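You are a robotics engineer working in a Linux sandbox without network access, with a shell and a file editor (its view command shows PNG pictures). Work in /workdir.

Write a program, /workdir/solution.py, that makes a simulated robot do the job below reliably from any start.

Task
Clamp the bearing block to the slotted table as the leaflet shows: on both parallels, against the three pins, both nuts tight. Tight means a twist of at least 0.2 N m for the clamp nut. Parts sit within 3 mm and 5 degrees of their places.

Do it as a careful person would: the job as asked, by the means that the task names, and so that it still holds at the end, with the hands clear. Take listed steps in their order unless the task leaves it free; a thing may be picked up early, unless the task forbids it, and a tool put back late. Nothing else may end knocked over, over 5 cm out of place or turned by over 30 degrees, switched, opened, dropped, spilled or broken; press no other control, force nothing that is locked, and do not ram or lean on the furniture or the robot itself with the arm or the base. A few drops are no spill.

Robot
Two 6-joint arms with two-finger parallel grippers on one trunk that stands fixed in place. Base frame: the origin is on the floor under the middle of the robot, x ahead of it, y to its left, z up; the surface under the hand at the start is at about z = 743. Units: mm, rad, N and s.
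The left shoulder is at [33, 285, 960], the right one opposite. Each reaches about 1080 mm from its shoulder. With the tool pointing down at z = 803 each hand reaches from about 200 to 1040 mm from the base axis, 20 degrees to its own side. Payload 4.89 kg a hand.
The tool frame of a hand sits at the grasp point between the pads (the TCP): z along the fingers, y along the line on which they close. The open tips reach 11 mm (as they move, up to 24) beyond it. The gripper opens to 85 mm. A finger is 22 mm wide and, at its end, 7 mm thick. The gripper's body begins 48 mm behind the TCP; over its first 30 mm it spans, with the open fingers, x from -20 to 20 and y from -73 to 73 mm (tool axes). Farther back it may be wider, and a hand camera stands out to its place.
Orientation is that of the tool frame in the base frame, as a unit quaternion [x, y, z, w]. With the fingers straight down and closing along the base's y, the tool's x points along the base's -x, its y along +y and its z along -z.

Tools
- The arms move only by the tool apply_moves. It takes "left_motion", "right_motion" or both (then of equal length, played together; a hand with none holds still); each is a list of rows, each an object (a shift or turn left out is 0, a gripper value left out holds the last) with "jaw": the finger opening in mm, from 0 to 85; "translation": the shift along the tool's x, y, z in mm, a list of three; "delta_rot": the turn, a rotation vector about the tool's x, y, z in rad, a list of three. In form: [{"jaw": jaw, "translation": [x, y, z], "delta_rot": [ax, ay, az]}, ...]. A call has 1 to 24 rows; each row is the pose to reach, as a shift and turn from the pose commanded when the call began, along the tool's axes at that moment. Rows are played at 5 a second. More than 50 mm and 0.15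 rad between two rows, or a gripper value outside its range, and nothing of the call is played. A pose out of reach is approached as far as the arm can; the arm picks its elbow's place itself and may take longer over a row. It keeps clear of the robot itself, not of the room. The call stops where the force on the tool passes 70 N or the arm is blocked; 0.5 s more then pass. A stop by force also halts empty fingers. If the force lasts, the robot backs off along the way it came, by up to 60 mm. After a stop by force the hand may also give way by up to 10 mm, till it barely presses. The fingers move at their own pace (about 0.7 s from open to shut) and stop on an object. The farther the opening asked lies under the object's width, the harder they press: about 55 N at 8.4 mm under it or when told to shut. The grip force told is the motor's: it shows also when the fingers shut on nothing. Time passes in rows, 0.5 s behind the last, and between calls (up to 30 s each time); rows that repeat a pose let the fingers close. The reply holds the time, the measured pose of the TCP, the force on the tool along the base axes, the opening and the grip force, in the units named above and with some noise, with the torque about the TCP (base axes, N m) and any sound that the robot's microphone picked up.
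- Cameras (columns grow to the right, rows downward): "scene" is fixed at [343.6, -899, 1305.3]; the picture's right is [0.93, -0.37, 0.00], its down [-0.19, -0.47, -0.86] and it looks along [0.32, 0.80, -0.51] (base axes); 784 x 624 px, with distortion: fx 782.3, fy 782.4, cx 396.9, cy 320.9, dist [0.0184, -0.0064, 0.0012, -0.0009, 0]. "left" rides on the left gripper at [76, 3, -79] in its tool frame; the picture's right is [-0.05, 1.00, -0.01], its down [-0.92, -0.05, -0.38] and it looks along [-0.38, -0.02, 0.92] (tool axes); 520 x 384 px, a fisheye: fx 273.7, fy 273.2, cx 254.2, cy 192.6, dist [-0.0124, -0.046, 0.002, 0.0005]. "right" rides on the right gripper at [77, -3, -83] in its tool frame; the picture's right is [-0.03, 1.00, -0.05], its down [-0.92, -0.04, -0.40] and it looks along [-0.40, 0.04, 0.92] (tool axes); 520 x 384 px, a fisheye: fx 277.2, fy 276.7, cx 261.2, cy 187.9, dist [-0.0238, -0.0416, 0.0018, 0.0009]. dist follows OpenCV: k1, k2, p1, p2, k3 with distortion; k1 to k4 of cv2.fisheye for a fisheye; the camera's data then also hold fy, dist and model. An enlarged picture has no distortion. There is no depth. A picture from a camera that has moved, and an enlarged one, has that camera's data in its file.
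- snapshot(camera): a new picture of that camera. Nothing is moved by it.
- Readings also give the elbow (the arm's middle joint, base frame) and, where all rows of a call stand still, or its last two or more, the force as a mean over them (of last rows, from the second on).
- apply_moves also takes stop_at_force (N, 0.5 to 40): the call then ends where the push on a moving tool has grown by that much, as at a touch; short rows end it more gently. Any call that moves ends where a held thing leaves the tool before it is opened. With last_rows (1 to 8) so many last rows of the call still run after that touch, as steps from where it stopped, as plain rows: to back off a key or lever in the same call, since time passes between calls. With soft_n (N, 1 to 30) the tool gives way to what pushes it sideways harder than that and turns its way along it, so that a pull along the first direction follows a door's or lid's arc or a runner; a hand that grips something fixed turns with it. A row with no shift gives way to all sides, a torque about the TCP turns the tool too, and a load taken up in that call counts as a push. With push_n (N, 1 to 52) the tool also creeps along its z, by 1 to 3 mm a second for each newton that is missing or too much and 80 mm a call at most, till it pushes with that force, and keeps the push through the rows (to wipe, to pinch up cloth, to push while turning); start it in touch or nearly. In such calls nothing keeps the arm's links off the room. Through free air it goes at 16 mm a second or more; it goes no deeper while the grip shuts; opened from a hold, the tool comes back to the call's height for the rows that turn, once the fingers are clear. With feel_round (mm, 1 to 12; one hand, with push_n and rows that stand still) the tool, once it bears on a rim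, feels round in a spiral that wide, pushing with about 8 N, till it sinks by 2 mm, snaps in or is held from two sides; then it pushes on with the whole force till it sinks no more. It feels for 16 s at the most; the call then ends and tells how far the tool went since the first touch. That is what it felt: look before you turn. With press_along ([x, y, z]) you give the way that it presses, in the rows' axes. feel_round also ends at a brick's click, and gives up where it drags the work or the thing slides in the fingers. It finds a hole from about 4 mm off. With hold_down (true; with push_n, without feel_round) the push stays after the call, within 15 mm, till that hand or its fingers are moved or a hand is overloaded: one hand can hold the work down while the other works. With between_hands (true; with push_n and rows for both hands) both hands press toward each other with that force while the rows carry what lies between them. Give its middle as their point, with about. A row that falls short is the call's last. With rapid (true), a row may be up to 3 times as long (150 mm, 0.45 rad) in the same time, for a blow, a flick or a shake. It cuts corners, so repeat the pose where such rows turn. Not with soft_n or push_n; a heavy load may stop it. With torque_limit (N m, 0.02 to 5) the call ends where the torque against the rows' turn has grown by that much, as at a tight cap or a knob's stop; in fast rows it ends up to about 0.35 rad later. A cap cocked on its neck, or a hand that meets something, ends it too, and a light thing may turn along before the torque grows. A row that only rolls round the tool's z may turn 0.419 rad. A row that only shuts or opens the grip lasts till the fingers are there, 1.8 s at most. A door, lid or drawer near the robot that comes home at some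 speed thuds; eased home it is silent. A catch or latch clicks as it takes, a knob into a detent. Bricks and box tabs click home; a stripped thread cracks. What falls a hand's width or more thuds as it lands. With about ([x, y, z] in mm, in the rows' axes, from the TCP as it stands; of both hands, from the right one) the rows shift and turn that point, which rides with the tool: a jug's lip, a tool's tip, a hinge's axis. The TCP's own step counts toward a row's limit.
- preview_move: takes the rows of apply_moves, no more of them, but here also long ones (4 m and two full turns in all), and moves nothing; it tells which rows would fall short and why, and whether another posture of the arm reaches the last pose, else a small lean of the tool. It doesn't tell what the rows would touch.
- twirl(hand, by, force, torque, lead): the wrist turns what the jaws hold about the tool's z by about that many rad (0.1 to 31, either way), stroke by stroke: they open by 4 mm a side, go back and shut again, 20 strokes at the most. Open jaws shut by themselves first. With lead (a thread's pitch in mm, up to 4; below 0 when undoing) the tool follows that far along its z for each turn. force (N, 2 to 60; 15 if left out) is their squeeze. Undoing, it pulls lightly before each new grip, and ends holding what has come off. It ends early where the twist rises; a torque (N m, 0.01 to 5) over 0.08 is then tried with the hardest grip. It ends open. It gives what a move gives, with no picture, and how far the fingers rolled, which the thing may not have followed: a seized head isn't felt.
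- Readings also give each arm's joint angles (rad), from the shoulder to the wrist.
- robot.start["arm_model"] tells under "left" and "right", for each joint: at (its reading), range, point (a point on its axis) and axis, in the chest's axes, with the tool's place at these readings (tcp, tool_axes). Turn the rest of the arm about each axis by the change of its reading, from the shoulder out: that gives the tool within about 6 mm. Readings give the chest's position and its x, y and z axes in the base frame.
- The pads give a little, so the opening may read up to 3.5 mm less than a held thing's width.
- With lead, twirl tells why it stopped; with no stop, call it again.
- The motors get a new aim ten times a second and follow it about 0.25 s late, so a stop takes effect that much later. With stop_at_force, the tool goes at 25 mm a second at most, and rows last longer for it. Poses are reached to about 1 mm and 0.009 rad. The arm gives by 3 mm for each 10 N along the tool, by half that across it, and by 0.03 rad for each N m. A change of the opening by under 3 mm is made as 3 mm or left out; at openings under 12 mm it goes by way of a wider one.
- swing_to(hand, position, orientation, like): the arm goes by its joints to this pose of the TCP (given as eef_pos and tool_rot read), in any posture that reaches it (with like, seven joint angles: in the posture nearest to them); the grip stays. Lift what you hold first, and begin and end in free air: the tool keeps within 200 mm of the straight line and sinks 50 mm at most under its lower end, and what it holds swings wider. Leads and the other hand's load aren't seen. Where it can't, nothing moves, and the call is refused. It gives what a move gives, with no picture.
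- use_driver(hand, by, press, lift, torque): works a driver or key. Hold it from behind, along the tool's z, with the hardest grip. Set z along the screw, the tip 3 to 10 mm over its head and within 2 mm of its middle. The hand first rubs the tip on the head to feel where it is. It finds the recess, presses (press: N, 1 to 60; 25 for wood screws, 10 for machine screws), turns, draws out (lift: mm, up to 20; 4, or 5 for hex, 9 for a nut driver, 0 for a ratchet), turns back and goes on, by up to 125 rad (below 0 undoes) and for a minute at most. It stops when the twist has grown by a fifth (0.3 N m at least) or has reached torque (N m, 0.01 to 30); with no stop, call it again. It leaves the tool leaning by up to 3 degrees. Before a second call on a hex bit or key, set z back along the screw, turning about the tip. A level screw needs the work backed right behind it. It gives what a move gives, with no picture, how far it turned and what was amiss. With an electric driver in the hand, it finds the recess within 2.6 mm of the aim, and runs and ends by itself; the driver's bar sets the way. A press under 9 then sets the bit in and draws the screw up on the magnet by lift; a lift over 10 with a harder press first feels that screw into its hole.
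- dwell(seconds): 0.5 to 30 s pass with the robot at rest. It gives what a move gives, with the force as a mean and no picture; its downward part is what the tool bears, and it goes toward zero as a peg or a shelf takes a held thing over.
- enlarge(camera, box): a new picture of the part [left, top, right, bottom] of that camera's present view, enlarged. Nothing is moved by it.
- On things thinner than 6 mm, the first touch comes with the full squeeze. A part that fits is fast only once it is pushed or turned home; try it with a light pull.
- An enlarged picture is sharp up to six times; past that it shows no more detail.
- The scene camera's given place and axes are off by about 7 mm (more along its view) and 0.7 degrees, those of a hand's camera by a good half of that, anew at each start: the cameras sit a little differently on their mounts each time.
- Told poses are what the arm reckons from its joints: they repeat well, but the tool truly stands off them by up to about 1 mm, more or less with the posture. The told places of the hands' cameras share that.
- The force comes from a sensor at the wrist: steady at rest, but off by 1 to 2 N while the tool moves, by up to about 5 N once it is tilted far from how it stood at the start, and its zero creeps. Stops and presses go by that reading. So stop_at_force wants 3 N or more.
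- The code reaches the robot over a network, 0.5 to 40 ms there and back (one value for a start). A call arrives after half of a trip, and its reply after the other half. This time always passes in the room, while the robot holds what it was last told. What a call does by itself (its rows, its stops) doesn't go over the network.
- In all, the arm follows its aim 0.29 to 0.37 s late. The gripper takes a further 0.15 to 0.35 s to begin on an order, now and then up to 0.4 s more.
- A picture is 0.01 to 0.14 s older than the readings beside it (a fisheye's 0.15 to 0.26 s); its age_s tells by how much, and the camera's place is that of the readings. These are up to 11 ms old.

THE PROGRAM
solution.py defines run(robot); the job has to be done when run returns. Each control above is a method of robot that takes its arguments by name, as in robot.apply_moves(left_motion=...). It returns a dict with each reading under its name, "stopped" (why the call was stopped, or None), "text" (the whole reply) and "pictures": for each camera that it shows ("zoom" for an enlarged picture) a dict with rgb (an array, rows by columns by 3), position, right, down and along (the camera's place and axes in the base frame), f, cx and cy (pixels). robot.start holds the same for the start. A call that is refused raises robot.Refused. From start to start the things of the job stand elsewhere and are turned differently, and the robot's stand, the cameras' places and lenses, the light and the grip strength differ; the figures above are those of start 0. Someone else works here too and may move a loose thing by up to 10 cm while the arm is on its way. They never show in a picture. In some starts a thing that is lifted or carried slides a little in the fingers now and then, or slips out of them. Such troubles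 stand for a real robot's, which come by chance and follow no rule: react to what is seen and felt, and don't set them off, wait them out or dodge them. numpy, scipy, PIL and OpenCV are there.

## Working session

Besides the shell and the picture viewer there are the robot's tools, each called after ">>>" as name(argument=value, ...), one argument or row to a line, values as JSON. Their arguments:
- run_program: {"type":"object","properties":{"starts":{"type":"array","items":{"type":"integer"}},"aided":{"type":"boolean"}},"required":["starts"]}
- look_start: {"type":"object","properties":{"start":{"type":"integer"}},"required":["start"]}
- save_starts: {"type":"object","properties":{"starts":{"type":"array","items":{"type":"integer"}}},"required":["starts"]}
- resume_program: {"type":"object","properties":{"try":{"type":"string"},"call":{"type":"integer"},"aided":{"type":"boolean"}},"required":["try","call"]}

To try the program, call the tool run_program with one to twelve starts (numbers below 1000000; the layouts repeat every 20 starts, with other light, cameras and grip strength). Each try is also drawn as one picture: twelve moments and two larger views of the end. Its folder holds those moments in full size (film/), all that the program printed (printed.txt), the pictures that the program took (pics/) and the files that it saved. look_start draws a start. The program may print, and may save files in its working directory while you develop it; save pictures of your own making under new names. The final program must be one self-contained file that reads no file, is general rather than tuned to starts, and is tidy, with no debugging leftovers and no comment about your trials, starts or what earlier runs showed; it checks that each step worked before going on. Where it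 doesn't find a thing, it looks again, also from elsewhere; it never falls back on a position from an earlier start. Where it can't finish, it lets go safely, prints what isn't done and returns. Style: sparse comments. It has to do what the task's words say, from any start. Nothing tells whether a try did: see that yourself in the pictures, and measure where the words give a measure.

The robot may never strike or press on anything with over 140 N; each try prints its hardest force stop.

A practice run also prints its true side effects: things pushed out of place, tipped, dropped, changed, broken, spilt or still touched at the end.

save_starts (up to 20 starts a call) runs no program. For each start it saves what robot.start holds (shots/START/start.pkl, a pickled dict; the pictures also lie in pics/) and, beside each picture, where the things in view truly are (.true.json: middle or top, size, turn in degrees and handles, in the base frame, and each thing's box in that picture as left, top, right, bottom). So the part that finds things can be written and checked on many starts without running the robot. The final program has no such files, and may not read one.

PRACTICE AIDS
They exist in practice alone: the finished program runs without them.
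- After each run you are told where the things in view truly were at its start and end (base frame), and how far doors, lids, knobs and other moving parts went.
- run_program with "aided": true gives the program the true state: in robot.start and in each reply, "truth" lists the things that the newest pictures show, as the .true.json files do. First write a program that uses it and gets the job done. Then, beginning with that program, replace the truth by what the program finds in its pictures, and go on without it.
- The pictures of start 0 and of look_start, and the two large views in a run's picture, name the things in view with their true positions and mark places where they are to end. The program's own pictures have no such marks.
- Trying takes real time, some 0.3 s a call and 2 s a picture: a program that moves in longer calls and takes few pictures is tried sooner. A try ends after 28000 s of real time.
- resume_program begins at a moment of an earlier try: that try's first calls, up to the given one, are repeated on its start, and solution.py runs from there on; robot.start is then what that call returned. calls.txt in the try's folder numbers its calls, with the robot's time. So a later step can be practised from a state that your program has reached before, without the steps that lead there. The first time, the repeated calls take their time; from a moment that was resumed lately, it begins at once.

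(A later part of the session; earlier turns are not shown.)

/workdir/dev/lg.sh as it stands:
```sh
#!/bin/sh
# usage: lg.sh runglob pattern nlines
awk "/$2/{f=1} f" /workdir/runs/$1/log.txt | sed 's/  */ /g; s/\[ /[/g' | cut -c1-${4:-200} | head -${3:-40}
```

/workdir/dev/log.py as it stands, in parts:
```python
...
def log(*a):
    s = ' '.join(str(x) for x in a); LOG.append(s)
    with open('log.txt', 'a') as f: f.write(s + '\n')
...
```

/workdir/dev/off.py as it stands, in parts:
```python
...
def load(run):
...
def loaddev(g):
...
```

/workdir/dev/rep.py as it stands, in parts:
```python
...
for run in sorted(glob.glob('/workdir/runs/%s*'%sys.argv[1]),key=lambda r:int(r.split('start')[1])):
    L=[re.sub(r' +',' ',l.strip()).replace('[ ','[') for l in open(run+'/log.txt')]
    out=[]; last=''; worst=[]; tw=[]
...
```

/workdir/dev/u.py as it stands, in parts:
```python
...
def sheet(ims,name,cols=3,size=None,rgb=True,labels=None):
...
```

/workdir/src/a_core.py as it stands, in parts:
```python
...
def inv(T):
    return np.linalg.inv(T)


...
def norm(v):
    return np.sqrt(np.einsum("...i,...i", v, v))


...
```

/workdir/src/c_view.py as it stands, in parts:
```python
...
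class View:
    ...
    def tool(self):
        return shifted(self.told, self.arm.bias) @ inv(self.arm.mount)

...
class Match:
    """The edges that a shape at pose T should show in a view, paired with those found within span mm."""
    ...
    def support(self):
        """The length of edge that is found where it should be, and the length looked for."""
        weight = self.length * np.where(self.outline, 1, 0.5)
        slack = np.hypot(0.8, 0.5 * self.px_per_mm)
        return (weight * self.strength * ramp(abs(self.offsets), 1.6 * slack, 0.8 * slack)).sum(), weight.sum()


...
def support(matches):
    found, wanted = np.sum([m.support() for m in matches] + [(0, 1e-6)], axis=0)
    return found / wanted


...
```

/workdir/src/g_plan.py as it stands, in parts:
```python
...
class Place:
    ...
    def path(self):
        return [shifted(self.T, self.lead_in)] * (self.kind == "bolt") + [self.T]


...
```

```bash
cd /workdir && cat dev/u.py && cat > dev/h1.py <<'EOF'
import sys,re,glob
from dev.u import *
rows=[]
for run in sorted(glob.glob('/workdir/runs/011_*')):
    L=[re.sub(r' +',' ',l.strip()).replace('[ ','[') for l in open(run+'/log.txt')]
    g=None
    for i,l in enumerate(L):
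        if 'set_jaw<take' in l: g=i
        if l.startswith('HOLD') and float(l.split()[-1])>1.5:
            j=max(k for k in range(i) if L[k].startswith('#'))
            print(run[-7:],l[5:],'|',L[g+2].replace('in_hand ',''),'|',L[j+1].replace('in_hand ',''),'| n',i-j-1, 'o',L[g].split()[-1],L[j].split()[-1])
EOF
timeout 100 python3 -m dev.h1 | sed 's/score //g; s/ at//g' | cut -c1-190
```

```text
import numpy as np,cv2,pickle
def sheet(ims,name,cols=3,size=None,rgb=True,labels=None):
    size=size or ims[0].shape[1::-1]
    ims=[cv2.resize(np.dstack([i]*3) if i.ndim==2 else i,size,interpolation=cv2.INTER_AREA if i.shape[1]>size[0] else cv2.INTER_CUBIC).astype(np.uint8) for i in ims]
    if labels:
        for i,l in zip(ims,labels): cv2.putText(i,str(l),(3,14),0,.5,(255,255,0),1)
    while len(ims)%cols: ims.append(ims[0]*0)
    o=np.vstack([np.hstack(ims[i:i+cols]) for i in range(0,len(ims),cols)])
    cv2.imwrite('/workdir/v/'+name+'.png',o[:,:,::-1] if rgb else o)
_start1 pin slid 5.1 | fit11 pin d [0.1 0.1 0.0] r [-0.0 -1.3 -0.0] 0.97 | fit12 pin d [-2.8 0.1 3.3] r [0.0 1.8 0.0] 0.88 | n 1 o 12.5 12.5
_start1 pin slid 6.5 | fit11 pin d [0.1 0.1 0.0] r [-0.0 -1.3 -0.0] 0.97 | fit13 pin d [-0.7 0.1 0.9] r [-0.0 -0.3 -0.0] 1.00 | n 1 o 12.5 12.5
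_start1 pin slid 4.3 | fit18 pin d [-3.1 -0.1 4.2] r [0.0 1.7 0.0] 0.95 | fit19 pin d [-0.7 -0.0 1.2] r [0.0 -0.5 0.0] 0.92 | n 1 o 12.8 12.8
_start1 pin slid 2.2 | fit18 pin d [-3.1 -0.1 4.2] r [0.0 1.7 0.0] 0.95 | fit20 pin d [-4.4 -0.2 5.3] r [-0.0 3.6 0.0] 0.98 | n 1 o 12.8 12.8
_start1 pin slid 2.8 | fit25 pin d [-2.2 -0.1 2.9] r [-0.0 1.1 0.0] 0.93 | fit26 pin d [-0.7 -0.1 1.1] r [-0.0 -0.4 -0.0] 0.92 | n 1 o 12.8 12.8
_start1 pin slid 2.6 | fit32 pin d [-2.2 -0.1 2.8] r [0.0 0.7 -0.0] 0.92 | fit33 pin d [-0.8 -0.0 1.1] r [-0.0 -0.7 0.0] 0.91 | n 1 o 12.8 12.8
_start1 pin slid 3.5 | fit39 pin d [-3.0 -0.1 4.2] r [-0.0 1.9 -0.0] 0.95 | fit40 pin d [-1.1 0.0 1.9] r [-0.0 -0.1 0.0] 0.89 | n 1 o 12.8 12.8
_start1 pin slid 3.9 | fit53 pin d [-0.8 0.1 1.0] r [-0.0 -0.4 -0.0] 0.96 | fit54 pin d [-3.1 0.1 3.4] r [0.0 2.1 -0.0] 0.93 | n 1 o 12.8 12.8
_start1 pin slid 4.5 | fit53 pin d [-0.8 0.1 1.0] r [-0.0 -0.4 -0.0] 0.96 | fit55 pin d [-1.0 0.2 1.4] r [-0.0 0.0 -0.0] 1.00 | n 1 o 12.8 12.5
_start1 packer slid 2.9 | fit133 packer d [-0.8 -0.0 0.8] r [0.0 -0.5 0.0] 0.58 | fit134 packer d [0.7 -0.2 -1.4] r [-0.0 -1.0 -0.0] 0.95 | n 1 o 27.5 27.5
_start1 packer slid 1.7 | fit133 packer d [-0.8 -0.0 0.8] r [0.0 -0.5 0.0] 0.58 | fit135 packer d [-1.4 -0.1 1.8] r [0.0 0.3 0.0] 0.99 | n 1 o 27.5 27.5
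start17 pin slid 6.0 | fit11 pin d [-0.3 -0.0 0.5] r [0.0 -1.0 -0.0] 0.92 | fit12 pin d [-3.7 -0.1 4.4] r [-0.0 2.5 -0.0] 0.97 | n 1 o 12.1 12.1
start17 pin slid 7.2 | fit11 pin d [-0.3 -0.0 0.5] r [0.0 -1.0 -0.0] 0.92 | fit13 pin d [-0.9 0.0 1.4] r [-0.0 -0.3 -0.0] 1.00 | n 1 o 12.1 12.1
start17 pin slid 5.2 | fit18 pin d [-3.3 -0.0 4.4] r [-0.0 2.3 0.0] 0.97 | fit19 pin d [-0.3 -0.0 1.1] r [0.0 -0.9 0.0] 0.85 | n 1 o 12.1 12.1
start17 pin slid 5.2 | fit18 pin d [-3.3 -0.0 4.4] r [-0.0 2.3 0.0] 0.97 | fit20 pin d [-3.5 -0.0 4.1] r [0.0 3.0 0.0] 0.89 | n 1 o 12.1 12.1
start17 pin slid 5.8 | fit36 pin d [0.7 0.0 0.2] r [0.0 -3.0 0.0] 0.96 | fit37 pin d [-2.3 -0.1 3.2] r [-0.0 3.4 0.0] 1.00 | n 1 o 12.1 12.1
start17 pin slid 3.9 | fit42 pin d [-3.1 -0.1 3.9] r [-0.0 1.6 0.0] 0.91 | fit43 pin d [-0.9 -0.0 1.4] r [0.0 -0.8 0.0] 0.88 | n 1 o 12.1 12.1
start17 pin slid 2.3 | fit42 pin d [-3.1 -0.1 3.9] r [-0.0 1.6 0.0] 0.91 | fit44 pin d [-4.2 -0.0 4.5] r [0.0 3.4 -0.0] 0.97 | n 1 o 12.1 12.1
start17 bolt slid 2.4 | fit69 bolt d [0.0 0.0 0.6] r [0.0 -0.5 -0.0] 0.85 | fit70 bolt d [-1.4 0.2 2.2] r [-0.0 0.4 0.0] 0.76 | n 2 o 7.7 7.7
start17 bolt slid 2.6 | fit69 bolt d [0.0 0.0 0.6] r [0.0 -0.5 -0.0] 0.85 | fit72 bolt d [-0.3 0.1 0.4] r [0.0 -0.1 0.0] 0.90 | n 2 o 7.7 7.7
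start17 parallel slid 3.8 | fit97 parallel d [0.3 -0.0 -0.8] r [-0.0 0.1 0.0] 0.93 | fit98 parallel d [-1.1 0.2 1.8] r [-0.0 -1.2 0.0] 0.74 | n 19 o 12.1 12.1
start17 strap slid 1.7 | fit156 strap d [0.0 0.0 -0.0] r [0.0 0.4 0.0] 0.92 | fit157 strap d [-0.5 0.0 0.9] r [0.0 -0.5 -0.0] 0.90 | n 1 o 24.0 24.0
start17 strap slid 2.7 | fit163 strap d [-0.0 -0.0 0.1] r [-0.0 0.2 -0.0] 0.92 | fit164 strap d [-0.1 -0.1 2.8] r [0.0 0.2 0.0] 0.90 | n 1 o 24.0 24.0
start17 strap slid 2.6 | fit163 strap d [-0.0 -0.0 0.1] r [-0.0 0.2 -0.0] 0.92 | fit165 strap d [0.1 0.0 -0.1] r [0.0 0.3 0.0] 0.96 | n 1 o 24.0 24.0
start17 nut slid 2.1 | fit193 nut d [-1.9 0.1 2.5] r [-0.0 -0.4 -0.0] 1.00 | fit194 nut d [-2.7 -0.0 3.6] r [0.0 -3.4 -0.0] 0.94 | n 1 o 27.9 27.9
start18 pin slid 3.3 | fit18 pin d [-2.9 -0.0 3.0] r [0.0 10.4 -0.0] 0.99 | fit19 pin d [-4.2 0.1 5.8] r [-0.0 10.0 0.0] 0.92 | n 1 o 12.5 12.5
start18 pin slid 4.0 | fit18 pin d [-2.9 -0.0 3.0] r [0.0 10.4 -0.0] 0.99 | fit20 pin d [-3.4 -0.2 3.0] r [-0.0 9.2 0.0] 0.92 | n 1 o 12.5 12.5
start18 pin slid 1.7 | fit25 pin d [-0.6 0.1 1.1] r [0.0 -0.4 0.0] 0.94 | fit26 pin d [-1.6 0.1 2.2] r [-0.0 0.5 0.0] 0.97 | n 1 o 12.5 12.5
start18 pin slid 4.3 | fit25 pin d [-0.6 0.1 1.1] r [0.0 -0.4 0.0] 0.94 | fit27 pin d [-2.0 0.1 2.9] r [0.0 0.7 -0.0] 1.00 | n 1 o 12.5 12.5
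start18 pin slid 3.1 | fit32 pin d [-0.2 0.1 0.9] r [0.0 -0.8 -0.0] 0.90 | fit33 pin d [-2.0 0.2 2.8] r [0.0 0.8 -0.0] 0.97 | n 1 o 12.5 12.5
start18 pin slid 5.4 | fit32 pin d [-0.2 0.1 0.9] r [0.0 -0.8 -0.0] 0.90 | fit34 pin d [-1.5 0.2 2.5] r [-0.0 0.1 0.0] 1.00 | n 1 o 12.5 12.5
start18 parallel slid 1.6 | fit80 parallel d [-0.1 0.0 0.3] r [-0.0 -0.1 0.0] 0.95 | fit81 parallel d [-0.2 0.0 1.1] r [0.0 1.0 0.0] 0.84 | n 1 o 12.5 12.5
start18 nut slid 1.6 | fit138 nut d [-1.2 0.1 1.8] r [-0.0 -0.1 0.0] 1.00 | fit139 nut d [-1.5 0.0 2.5] r [-0.0 -3.2 -0.0] 0.92 | n 1 o 29.1 29.1
start18 nut slid 5.6 | fit153 nut d [-1.0 -0.0 1.2] r [-0.0 -0.8 0.0] 0.98 | fit157 nut d [-8.7 -0.4 10.0] r [0.0 12.8 0.0] 0.68 | n 19 o 29.1 29.1
_start2 pin slid 1.6 | fit8 pin d [-0.9 0.0 2.0] r [-0.0 -0.9 0.0] 0.93 | fit9 pin d [-0.1 0.1 0.9] r [0.0 -1.8 -0.0] 0.88 | n 1 o 12.5 12.5
_start2 pin slid 1.7 | fit8 pin d [-0.9 0.0 2.0] r [-0.0 -0.9 0.0] 0.93 | fit10 pin d [-2.8 0.1 4.0] r [0.0 1.2 0.0] 1.00 | n 1 o 12.5 12.5
_start2 pin slid 4.5 | fit15 pin d [-2.3 0.1 3.5] r [-0.0 1.2 0.0] 1.00 | fit16 pin d [0.2 0.0 0.6] r [-0.0 -1.6 0.0] 0.87 | n 1 o 12.5 12.5
_start2 pin slid 3.2 | fit15 pin d [-2.3 0.1 3.5] r [-0.0 1.2 0.0] 1.00 | fit17 pin d [-3.1 0.0 4.0] r [0.0 2.9 -0.0] 1.00 | n 1 o 12.5 12.5
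_start2 pin slid 4.6 | fit22 pin d [-2.4 0.0 3.6] r [-0.0 1.1 0.0] 1.00 | fit23 pin d [0.3 0.1 0.6] r [-0.0 -1.6 -0.0] 0.90 | n 1 o 12.5 12.5
_start2 pin slid 3.6 | fit22 pin d [-2.4 0.0 3.6] r [-0.0 1.1 0.0] 1.00 | fit24 pin d [-3.1 0.0 3.8] r [0.0 2.6 -0.0] 0.97 | n 1 o 12.5 12.5
_start2 pin slid 4.7 | fit29 pin d [-2.4 0.1 3.7] r [-0.0 1.1 -0.0] 1.00 | fit30 pin d [0.2 0.0 0.7] r [0.0 -1.5 0.0] 0.87 | n 1 o 12.5 12.5
_start2 pin slid 3.4 | fit29 pin d [-2.4 0.1 3.7] r [-0.0 1.1 -0.0] 1.00 | fit31 pin d [-3.2 0.0 4.2] r [-0.0 2.5 -0.0] 0.99 | n 1 o 12.5 12.5
_start2 pin slid 4.4 | fit36 pin d [-2.3 0.1 3.3] r [0.0 1.1 0.0] 1.00 | fit37 pin d [0.2 0.1 0.5] r [0.0 -1.5 -0.0] 0.86 | n 1 o 12.5 12.5
_start2 pin slid 3.9 | fit36 pin d [-2.3 0.1 3.3] r [0.0 1.1 0.0] 1.00 | fit38 pin d [-2.7 0.0 3.4] r [0.0 2.0 0.0] 0.94 | n 1 o 12.5 12.5
_start2 pin slid 4.2 | fit43 pin d [-2.4 0.1 3.7] r [0.0 1.2 -0.0] 1.00 | fit44 pin d [-0.0 0.0 1.1] r [-0.0 -1.3 -0.0] 0.87 | n 1 o 12.5 12.5
_start2 pin slid 3.3 | fit43 pin d [-2.4 0.1 3.7] r [0.0 1.2 -0.0] 1.00 | fit45 pin d [-3.1 0.1 4.0] r [-0.0 2.5 0.0] 1.00 | n 1 o 12.5 12.5
_start2 pin slid 4.7 | fit50 pin d [-2.4 0.0 3.7] r [0.0 1.1 -0.0] 1.00 | fit51 pin d [0.3 0.1 0.6] r [0.0 -1.7 -0.0] 0.91 | n 1 o 12.5 12.5
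_start2 pin slid 4.2 | fit50 pin d [-2.4 0.0 3.7] r [0.0 1.1 -0.0] 1.00 | fit52 pin d [-2.8 0.0 3.6] r [0.0 2.3 -0.0] 0.97 | n 1 o 12.5 12.5
_start2 pin slid 4.4 | fit57 pin d [-2.3 0.1 3.5] r [0.0 1.1 0.0] 1.00 | fit58 pin d [0.2 0.0 0.7] r [-0.0 -1.4 -0.0] 0.89 | n 1 o 12.5 12.5
_start2 pin slid 3.2 | fit57 pin d [-2.3 0.1 3.5] r [0.0 1.1 0.0] 1.00 | fit59 pin d [-3.1 0.1 3.9] r [-0.0 2.6 0.0] 0.99 | n 1 o 12.5 12.5
_start2 pin slid 4.4 | fit64 pin d [-2.5 0.0 3.6] r [0.0 1.5 -0.0] 0.99 | fit65 pin d [0.5 0.2 1.5] r [-0.0 -1.5 -0.0] 0.87 | n 1 o 12.5 12.5
_start7 bolt slid 2.5 | fit33 bolt d [1.1 0.1 -0.8] r [0.0 -1.1 -0.0] 0.91 | fit34 bolt d [-0.6 -0.0 -0.8] r [0.0 1.2 0.0] 0.90 | n 2 o 7.9 7.9
_start7 bolt slid 2.0 | fit33 bolt d [1.1 0.1 -0.8] r [0.0 -1.1 -0.0] 0.91 | fit36 bolt d [1.7 -0.1 0.5] r [0.0 -2.4 0.0] 0.90 | n 2 o 7.9 7.9
_start7 bolt slid 2.0 | fit42 bolt d [1.2 0.1 -1.1] r [0.0 -1.0 -0.0] 0.92 | fit43 bolt d [-0.1 0.0 -1.6] r [-0.0 0.9 -0.0] 0.90 | n 2 o 7.9 7.9
_start7 bolt slid 3.1 | fit42 bolt d [1.2 0.1 -1.1] r [0.0 -1.0 -0.0] 0.92 | fit45 bolt d [0.3 0.0 0.7] r [0.0 -0.9 -0.0] 0.87 | n 2 o 7.9 7.9
_start7 bolt slid 1.8 | fit51 bolt d [0.7 0.0 -0.4] r [-0.0 -0.7 -0.0] 0.90 | fit52 bolt d [-0.2 -0.0 -1.4] r [-0.0 1.0 -0.0] 0.89 | n 2 o 7.9 7.9
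_start7 bolt slid 2.3 | fit60 bolt d [1.5 0.1 -1.2] r [0.0 -1.3 -0.0] 0.90 | fit61 bolt d [-0.0 -0.1 -1.6] r [-0.0 0.9 0.0] 0.90 | n 2 o 7.9 7.9
_start7 bolt slid 3.5 | fit60 bolt d [1.5 0.1 -1.2] r [0.0 -1.3 -0.0] 0.90 | fit63 bolt d [0.6 -0.0 -0.2] r [-0.0 -0.7 -0.0] 0.84 | n 2 o 7.9 7.9
_start7 bolt slid 2.2 | fit69 bolt d [1.2 0.1 -1.0] r [0.0 -1.0 0.0] 0.91 | fit70 bolt d [-0.3 0.0 -1.3] r [-0.0 1.0 0.0] 0.90 | n 2 o 7.9 7.9
_start7 bolt slid 3.1 | fit69 bolt d [1.2 0.1 -1.0] r [0.0 -1.0 0.0] 0.91 | fit72 bolt d [0.6 -0.0 0.6] r [-0.0 -1.2 -0.0] 0.86 | n 2 o 7.9 7.9
_start7 bolt slid 2.1 | fit78 bolt d [1.2 0.1 -0.9] r [0.0 -1.0 -0.0] 0.90 | fit79 bolt d [-0.2 -0.0 -1.4] r [-0.0 0.9 0.0] 0.90 | n 2 o 7.9 7.9
_start7 bolt slid 2.4 | fit78 bolt d [1.2 0.1 -0.9] r [0.0 -1.0 -0.0] 0.90 | fit81 bolt d [0.9 -0.0 1.0] r [0.0 -1.8 0.0] 0.90 | n 2 o 7.9 7.9
_start7 bolt slid 1.7 | fit87 bolt d [0.8 0.0 -0.3] r [-0.0 -0.9 -0.0] 0.89 | fit88 bolt d [-0.0 -0.0 -1.3] r [-0.0 0.7 0.0] 0.90 | n 2 o 7.9 7.9
_start7 bolt slid 2.3 | fit87 bolt d [0.8 0.0 -0.3] r [-0.0 -0.9 -0.0] 0.89 | fit90 bolt d [0.0 0.0 0.6] r [-0.0 -0.4 -0.0] 0.87 | n 2 o 7.9 7.9
_start7 bolt slid 1.8 | fit96 bolt d [0.2 -0.0 0.2] r [-0.0 -0.4 -0.0] 0.93 | fit97 bolt d [-0.6 -0.1 -0.9] r [0.0 1.1 0.0] 0.89 | n 2 o 7.9 7.9
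_start7 bolt slid 1.9 | fit96 bolt d [0.2 -0.0 0.2] r [-0.0 -0.4 -0.0] 0.93 | fit99 bolt d [-0.3 -0.0 0.9] r [0.0 -0.1 -0.0] 0.86 | n 2 o 7.9 7.9
_start8 pin slid 2.5 | fit11 pin d [-0.1 0.1 0.5] r [-0.0 -1.7 -0.0] 0.87 | fit12 pin d [-1.7 0.0 2.2] r [-0.0 -0.5 0.0] 0.97 | n 1 o 11.6 11.6
_start8 pin slid 7.0 | fit11 pin d [-0.1 0.1 0.5] r [-0.0 -1.7 -0.0] 0.87 | fit13 pin d [-2.8 0.1 3.3] r [0.0 0.8 0.0] 1.00 | n 1 o 11.6 11.6
_start8 pin slid 2.1 | fit18 pin d [-0.7 0.0 1.5] r [-0.0 -0.8 -0.0] 0.94 | fit19 pin d [-2.0 0.1 2.8] r [0.0 0.1 -0.0] 0.91 | n 1 o 11.2 11.2
_start8 pin slid 5.3 | fit18 pin d [-0.7 0.0 1.5] r [-0.0 -0.8 -0.0] 0.94 | fit20 pin d [-2.6 -0.0 3.5] r [-0.0 1.2 0.0] 1.00 | n 1 o 11.2 11.2
_start8 pin slid 1.8 | fit25 pin d [-2.7 0.0 3.8] r [0.0 1.5 -0.0] 0.97 | fit26 pin d [-1.7 0.1 2.8] r [-0.0 -0.1 -0.0] 0.90 | n 1 o 11.6 11.6
_start8 pin slid 2.8 | fit39 pin d [-2.0 0.1 3.0] r [-0.0 0.9 -0.0] 0.92 | fit40 pin d [-3.7 0.0 4.6] r [-0.0 2.8 -0.0] 0.97 | n 1 o 11.6 11.6
_start8 pin slid 2.9 | fit39 pin d [-2.0 0.1 3.0] r [-0.0 0.9 -0.0] 0.92 | fit41 pin d [-1.9 0.0 3.3] r [0.0 0.7 0.0] 1.00 | n 1 o 11.6 11.6
_start8 bolt slid 1.8 | fit61 bolt d [0.5 -0.0 -0.1] r [0.0 -0.6 -0.0] 0.83 | fit62 bolt d [-0.6 0.2 1.1] r [-0.0 -0.1 0.0] 0.78 | n 2 o 7.1 7.1
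_start8 bolt slid 3.0 | fit61 bolt d [0.5 -0.0 -0.1] r [0.0 -0.6 -0.0] 0.83 | fit64 bolt d [-0.6 -0.2 -0.9] r [-0.0 1.4 0.0] 0.90 | n 2 o 7.1 7.1
```

```bash
cd /workdir && timeout 100 python3 -m dev.show '011_start18' 15 16 17 18 19 24 26 152 153 157 && sh dev/lg.sh 011_start18 'fit15 ' 16 170; sh dev/lg.sh 011_start18 'fit152 ' 8 170
```

```text
 fit15 locate pin d [-0.3 0.6 0.0] r [0.0 0.0 -0.0] score 0.96 at [-309.4 223.5 21.5]
#103 take<take l 7 [-310.5 217.0 45.6] F [0.1 0.1 1.7] M-0.02 o 22.7 
 fit16 locate pin d [0.3 0.6 0.0] r [0.0 0.0 -0.0] score 0.91 at [-309.1 224.1 21.5]
#105 set_jaw<take l [-310.5 217.0 45.7] F [0.2 0.2 2.0] M-0.02 o 12.5 
 fit17 in_hand pin d [-0.2 0.3 0.0] r [0.0 0.0 0.0] score 0.83 at 
 fit18 in_hand pin d [-2.9 -0.0 3.0] r [0.0 10.4 -0.0] score 0.99 at 
#107 lift<fill l 30 [-310.4 216.9 67.7] F [0.2 0.1 0.6] M-0.03 o 12.5 
#108 sight<set_pin l [-60.3 16.8 104.7] F [1.4 0.3 0.5] M-0.10 o 12.5 
 fit19 in_hand pin d [-4.2 0.1 5.8] r [-0.0 10.0 0.0] score 0.92 at 
 HOLD pin slid 3.3
TROUBLE the pin has slid in the fingers
#110 put_aside<recover l [63.8 -180.7 72.1] F [1.1 0.7 -0.1] M-0.06 o 12.5 
 fit20 in_hand pin d [-3.4 -0.2 3.0] r [-0.0 9.2 0.0] score 0.92 at 
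 HOLD pin slid 4.0
#112 lower<put_aside l 6 [64.8 -181.0 54.1] F [1.3 0.3 -0.2] M-0.08 o 12.5 
#113 lower<put_aside l 6 [64.7 -180.0 46.0] F [1.1 0.5 1.0] M-0.05 o 12.5 TOUCH
 fit152 in_hand nut d [-0.3 0.3 0.0] r [-0.0 0.0 0.0] score 0.99 at 
 fit153 in_hand nut d [-1.0 -0.0 1.2] r [-0.0 -0.8 0.0] score 0.98 at 
#426 lift<fill l 30 [-419.0 -17.5 49.9] F [-0.3 1.1 -0.9] M-0.01 o 29.1 
#427 sight<aim_at_bolt l [-78.0 -22.8 125.7] F [-0.6 0.9 -0.3] M0.00 o 29.1 
 fit154 in_hand nut d [-1.1 -0.1 1.4] r [0.0 -1.6 -0.0] score 0.94 at 
 HOLD nut slid 0.5
 fit155 sight table d [-0.1 -0.1 0.0] r [0.0 0.0 -0.1] score 0.82 at 
 fit156 locate bolt d [-2.0 0.1 0.0] r [0.0 0.0 0.1] score 0.32 at [-68.7 1.5 49.2]
```

View /workdir/v/a.png

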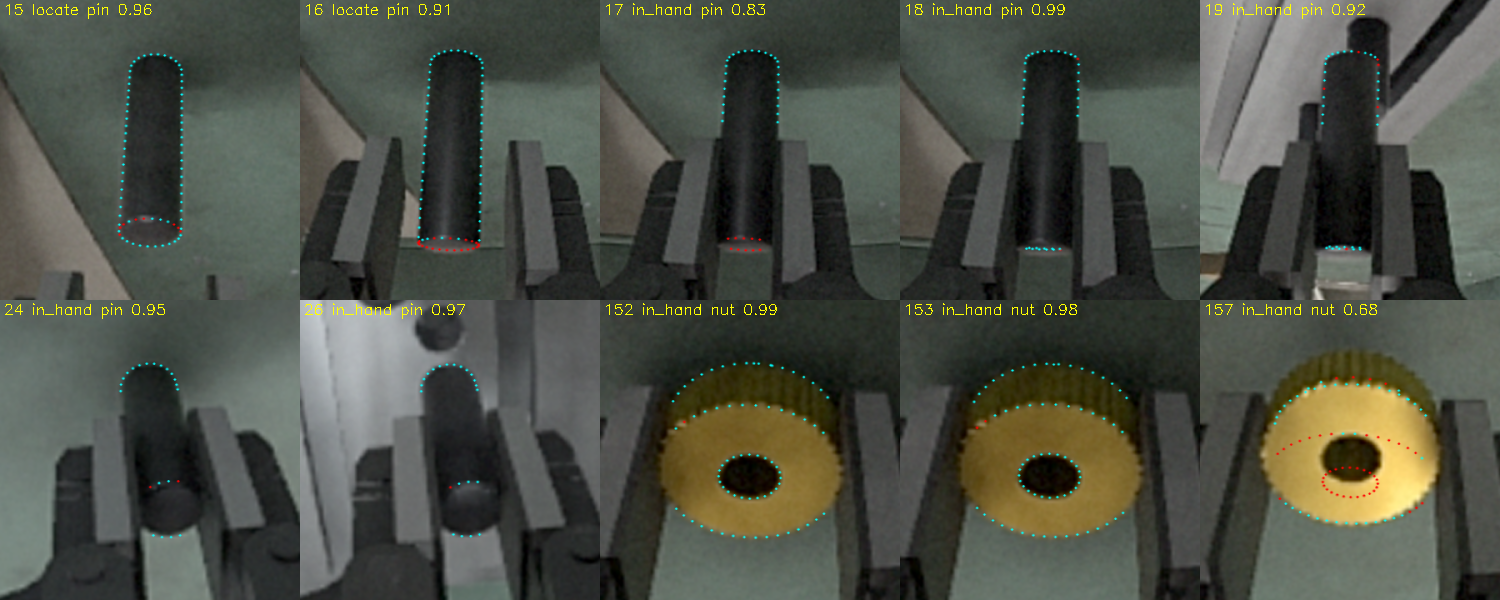

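```bash
cd /workdir && cat > dev/h2.py <<'EOF'
from dev.off import *
import os
out=[]
for g in ['008_start0','008_start12','008_start19','011_start1','011_start2','011_start7','011_start17','011_start18']:
    if not os.path.exists('/workdir/runs/%s/dev.pkl'%g): continue
    arms,V,B,d=loaddev(g)
    if len(d['fits'][0])<5: print(g,'old'); continue
    ref=None; last=-1; prev=''
    for i,(n,name,pts,th,D) in enumerate(d['fits']):
        if name.startswith('in_hand') and n!=last:
            v=V[n]; kind,T=th[0]; last=n
            if prev.startswith('locate') and d['fits'][i-1][0]==n-1 and V[n].call-V[n-1].call==2 and norm(V[n].eye-V[n-1].eye)<3:
                ref=(v,inv(v.tool)@D@T,kind,i)
            elif ref and ref[2]==kind:
                out.append((g,ref[3],i,kind))
                S=B.shapes[kind]; v0,H=ref[:2]
                a,b=Match(v0,S,v0.tool@H,2.5),Match(v,S,v.tool@H,2.5)
                ia={tuple(p.round(2)):k for k,p in enumerate(a.points)}; pr=np.array([(ia[tuple(p.round(2))],k) for k,p in enumerate(b.points) if tuple(p.round(2)) in ia])
                w=a.strength[pr[:,0]]*b.strength[pr[:,1]]>.5
                df=abs(a.offsets[pr[:,0]]-b.offsets[pr[:,1]])[w]
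                s0,s1=support([Match(v0,S,v0.tool@H,1)]),support([Match(v,S,v.tool@H,1)])
                if (df>1.2).mean()>.15 or s1<s0-.12: print(g,ref[3],i,kind,'n',w.sum(),'med %.2f p75 %.2f frac %.2f'%(np.median(df),np.percentile(df,75),(df>1.2).mean()),'s %.2f %.2f'%(s0,s1))
print(len(out))
EOF
timeout 500 python3 -m dev.h2
```

```text
0
```

```bash
cd /workdir && sed -i "s/if prev.startswith('locate') and d/if d['fits'][i-1][1].startswith('locate '+kind) and d/" dev/h2.py && timeout 500 python3 -m dev.h2
```

```text
011_start1 10 13 pin n 32 med 0.20 p75 0.45 frac 0.16 s 0.93 0.91
011_start1 52 54 pin n 30 med 0.13 p75 0.64 frac 0.17 s 0.98 0.87
011_start1 74 76 bolt n 71 med 0.11 p75 1.12 frac 0.24 s 0.90 0.82
011_start1 82 84 parallel n 49 med 0.27 p75 0.70 frac 0.18 s 0.97 0.83
011_start1 89 91 parallel n 43 med 0.42 p75 0.90 frac 0.16 s 0.94 0.76
011_start1 132 134 packer n 34 med 0.93 p75 1.34 frac 0.35 s 0.57 0.85
011_start1 154 156 strap n 128 med 0.35 p75 1.28 frac 0.27 s 0.94 0.79
011_start1 170 172 nut n 67 med 0.25 p75 0.65 frac 0.16 s 0.99 0.92
011_start2 14 16 pin n 18 med 0.14 p75 0.27 frac 0.00 s 0.93 0.76
011_start2 28 30 pin n 19 med 0.16 p75 0.20 frac 0.05 s 0.84 0.71
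011_start2 42 44 pin n 19 med 0.11 p75 0.21 frac 0.00 s 0.84 0.70
011_start2 63 65 pin n 20 med 0.79 p75 1.55 frac 0.40 s 0.84 0.62
011_start7 24 26 bolt n 89 med 0.22 p75 0.44 frac 0.16 s 0.93 0.75
011_start17 35 37 pin n 36 med 0.54 p75 0.91 frac 0.19 s 0.97 0.88
011_start17 41 44 pin n 23 med 0.17 p75 0.41 frac 0.17 s 0.90 0.88
011_start17 89 91 parallel n 40 med 0.30 p75 0.68 frac 0.15 s 0.94 0.82
011_start17 96 98 parallel n 41 med 0.71 p75 2.28 frac 0.44 s 0.92 0.75
011_start17 155 157 strap n 131 med 0.47 p75 1.00 frac 0.21 s 0.93 0.87
011_start17 155 158 strap n 136 med 0.42 p75 0.79 frac 0.20 s 0.93 0.96
011_start17 162 164 strap n 102 med 1.72 p75 2.26 frac 0.62 s 0.92 0.49
011_start17 162 165 strap n 108 med 1.90 p75 2.51 frac 0.62 s 0.92 0.46
011_start17 177 179 strap n 111 med 0.47 p75 1.26 frac 0.27 s 0.86 0.86
011_start18 17 19 pin n 36 med 1.03 p75 1.65 frac 0.47 s 0.83 0.88
011_start18 17 20 pin n 37 med 0.20 p75 0.92 frac 0.24 s 0.83 0.99
011_start18 45 47 bolt n 66 med 0.38 p75 0.75 frac 0.15 s 0.96 0.77
011_start18 79 81 parallel n 53 med 0.19 p75 0.41 frac 0.04 s 0.96 0.82
011_start18 129 131 strap n 127 med 0.39 p75 0.85 frac 0.17 s 0.91 0.84
011_start18 152 157 nut n 22 med 4.03 p75 4.49 frac 0.91 s 0.99 0.05
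146
```

```bash
cd /workdir && cat > dev/pair.py <<'EOF'
import sys,glob
from dev.u import *
ims=[];labs=[];cache={}
rows=[[],[],[]]
for a in sys.argv[1:]:
    g,i,j=a.split(':')
    if g not in cache: cache={g:pickle.load(open(glob.glob('/workdir/runs/'+g)[0]+'/dev.pkl','rb'))}
    d=cache[g]; pts=d['fits'][int(i)][2]
    c=(pts[:,:2].min(0)+pts[:,:2].max(0))/2; r=max(55,np.ptp(pts[:,:2],axis=0).max()*.55+12); k=150/r; M=np.array([[k,0,150-k*c[0]],[0,k,150-k*c[1]]])
    A,Bb=[cv2.warpAffine((255*(d['views'][d['fits'][int(q)][0]]['rgb']/255.)**.6).astype(np.uint8),M,(300,300),flags=cv2.INTER_CUBIC) for q in (i,j)]
    def e(I):
        I=cv2.GaussianBlur(I.astype(np.float32),(0,0),1.5); return np.clip(np.sqrt((cv2.Sobel(I,-1,1,0)**2+cv2.Sobel(I,-1,0,1)**2).sum(2))*3,0,255)
    rows[0].append(A); rows[1].append(Bb); rows[2].append(np.dstack([e(A),e(Bb),e(Bb)]).astype(np.uint8)); labs.append(a[4:])
sheet(sum(rows,[]),'a',len(labs),(300,300),labels=labs)
EOF
timeout 100 python3 -m dev.pair 011_start17:162:164 011_start17:96:98 011_start1:132:134 011_start2:63:65 011_start17:35:37
```

```text
(no output)
```

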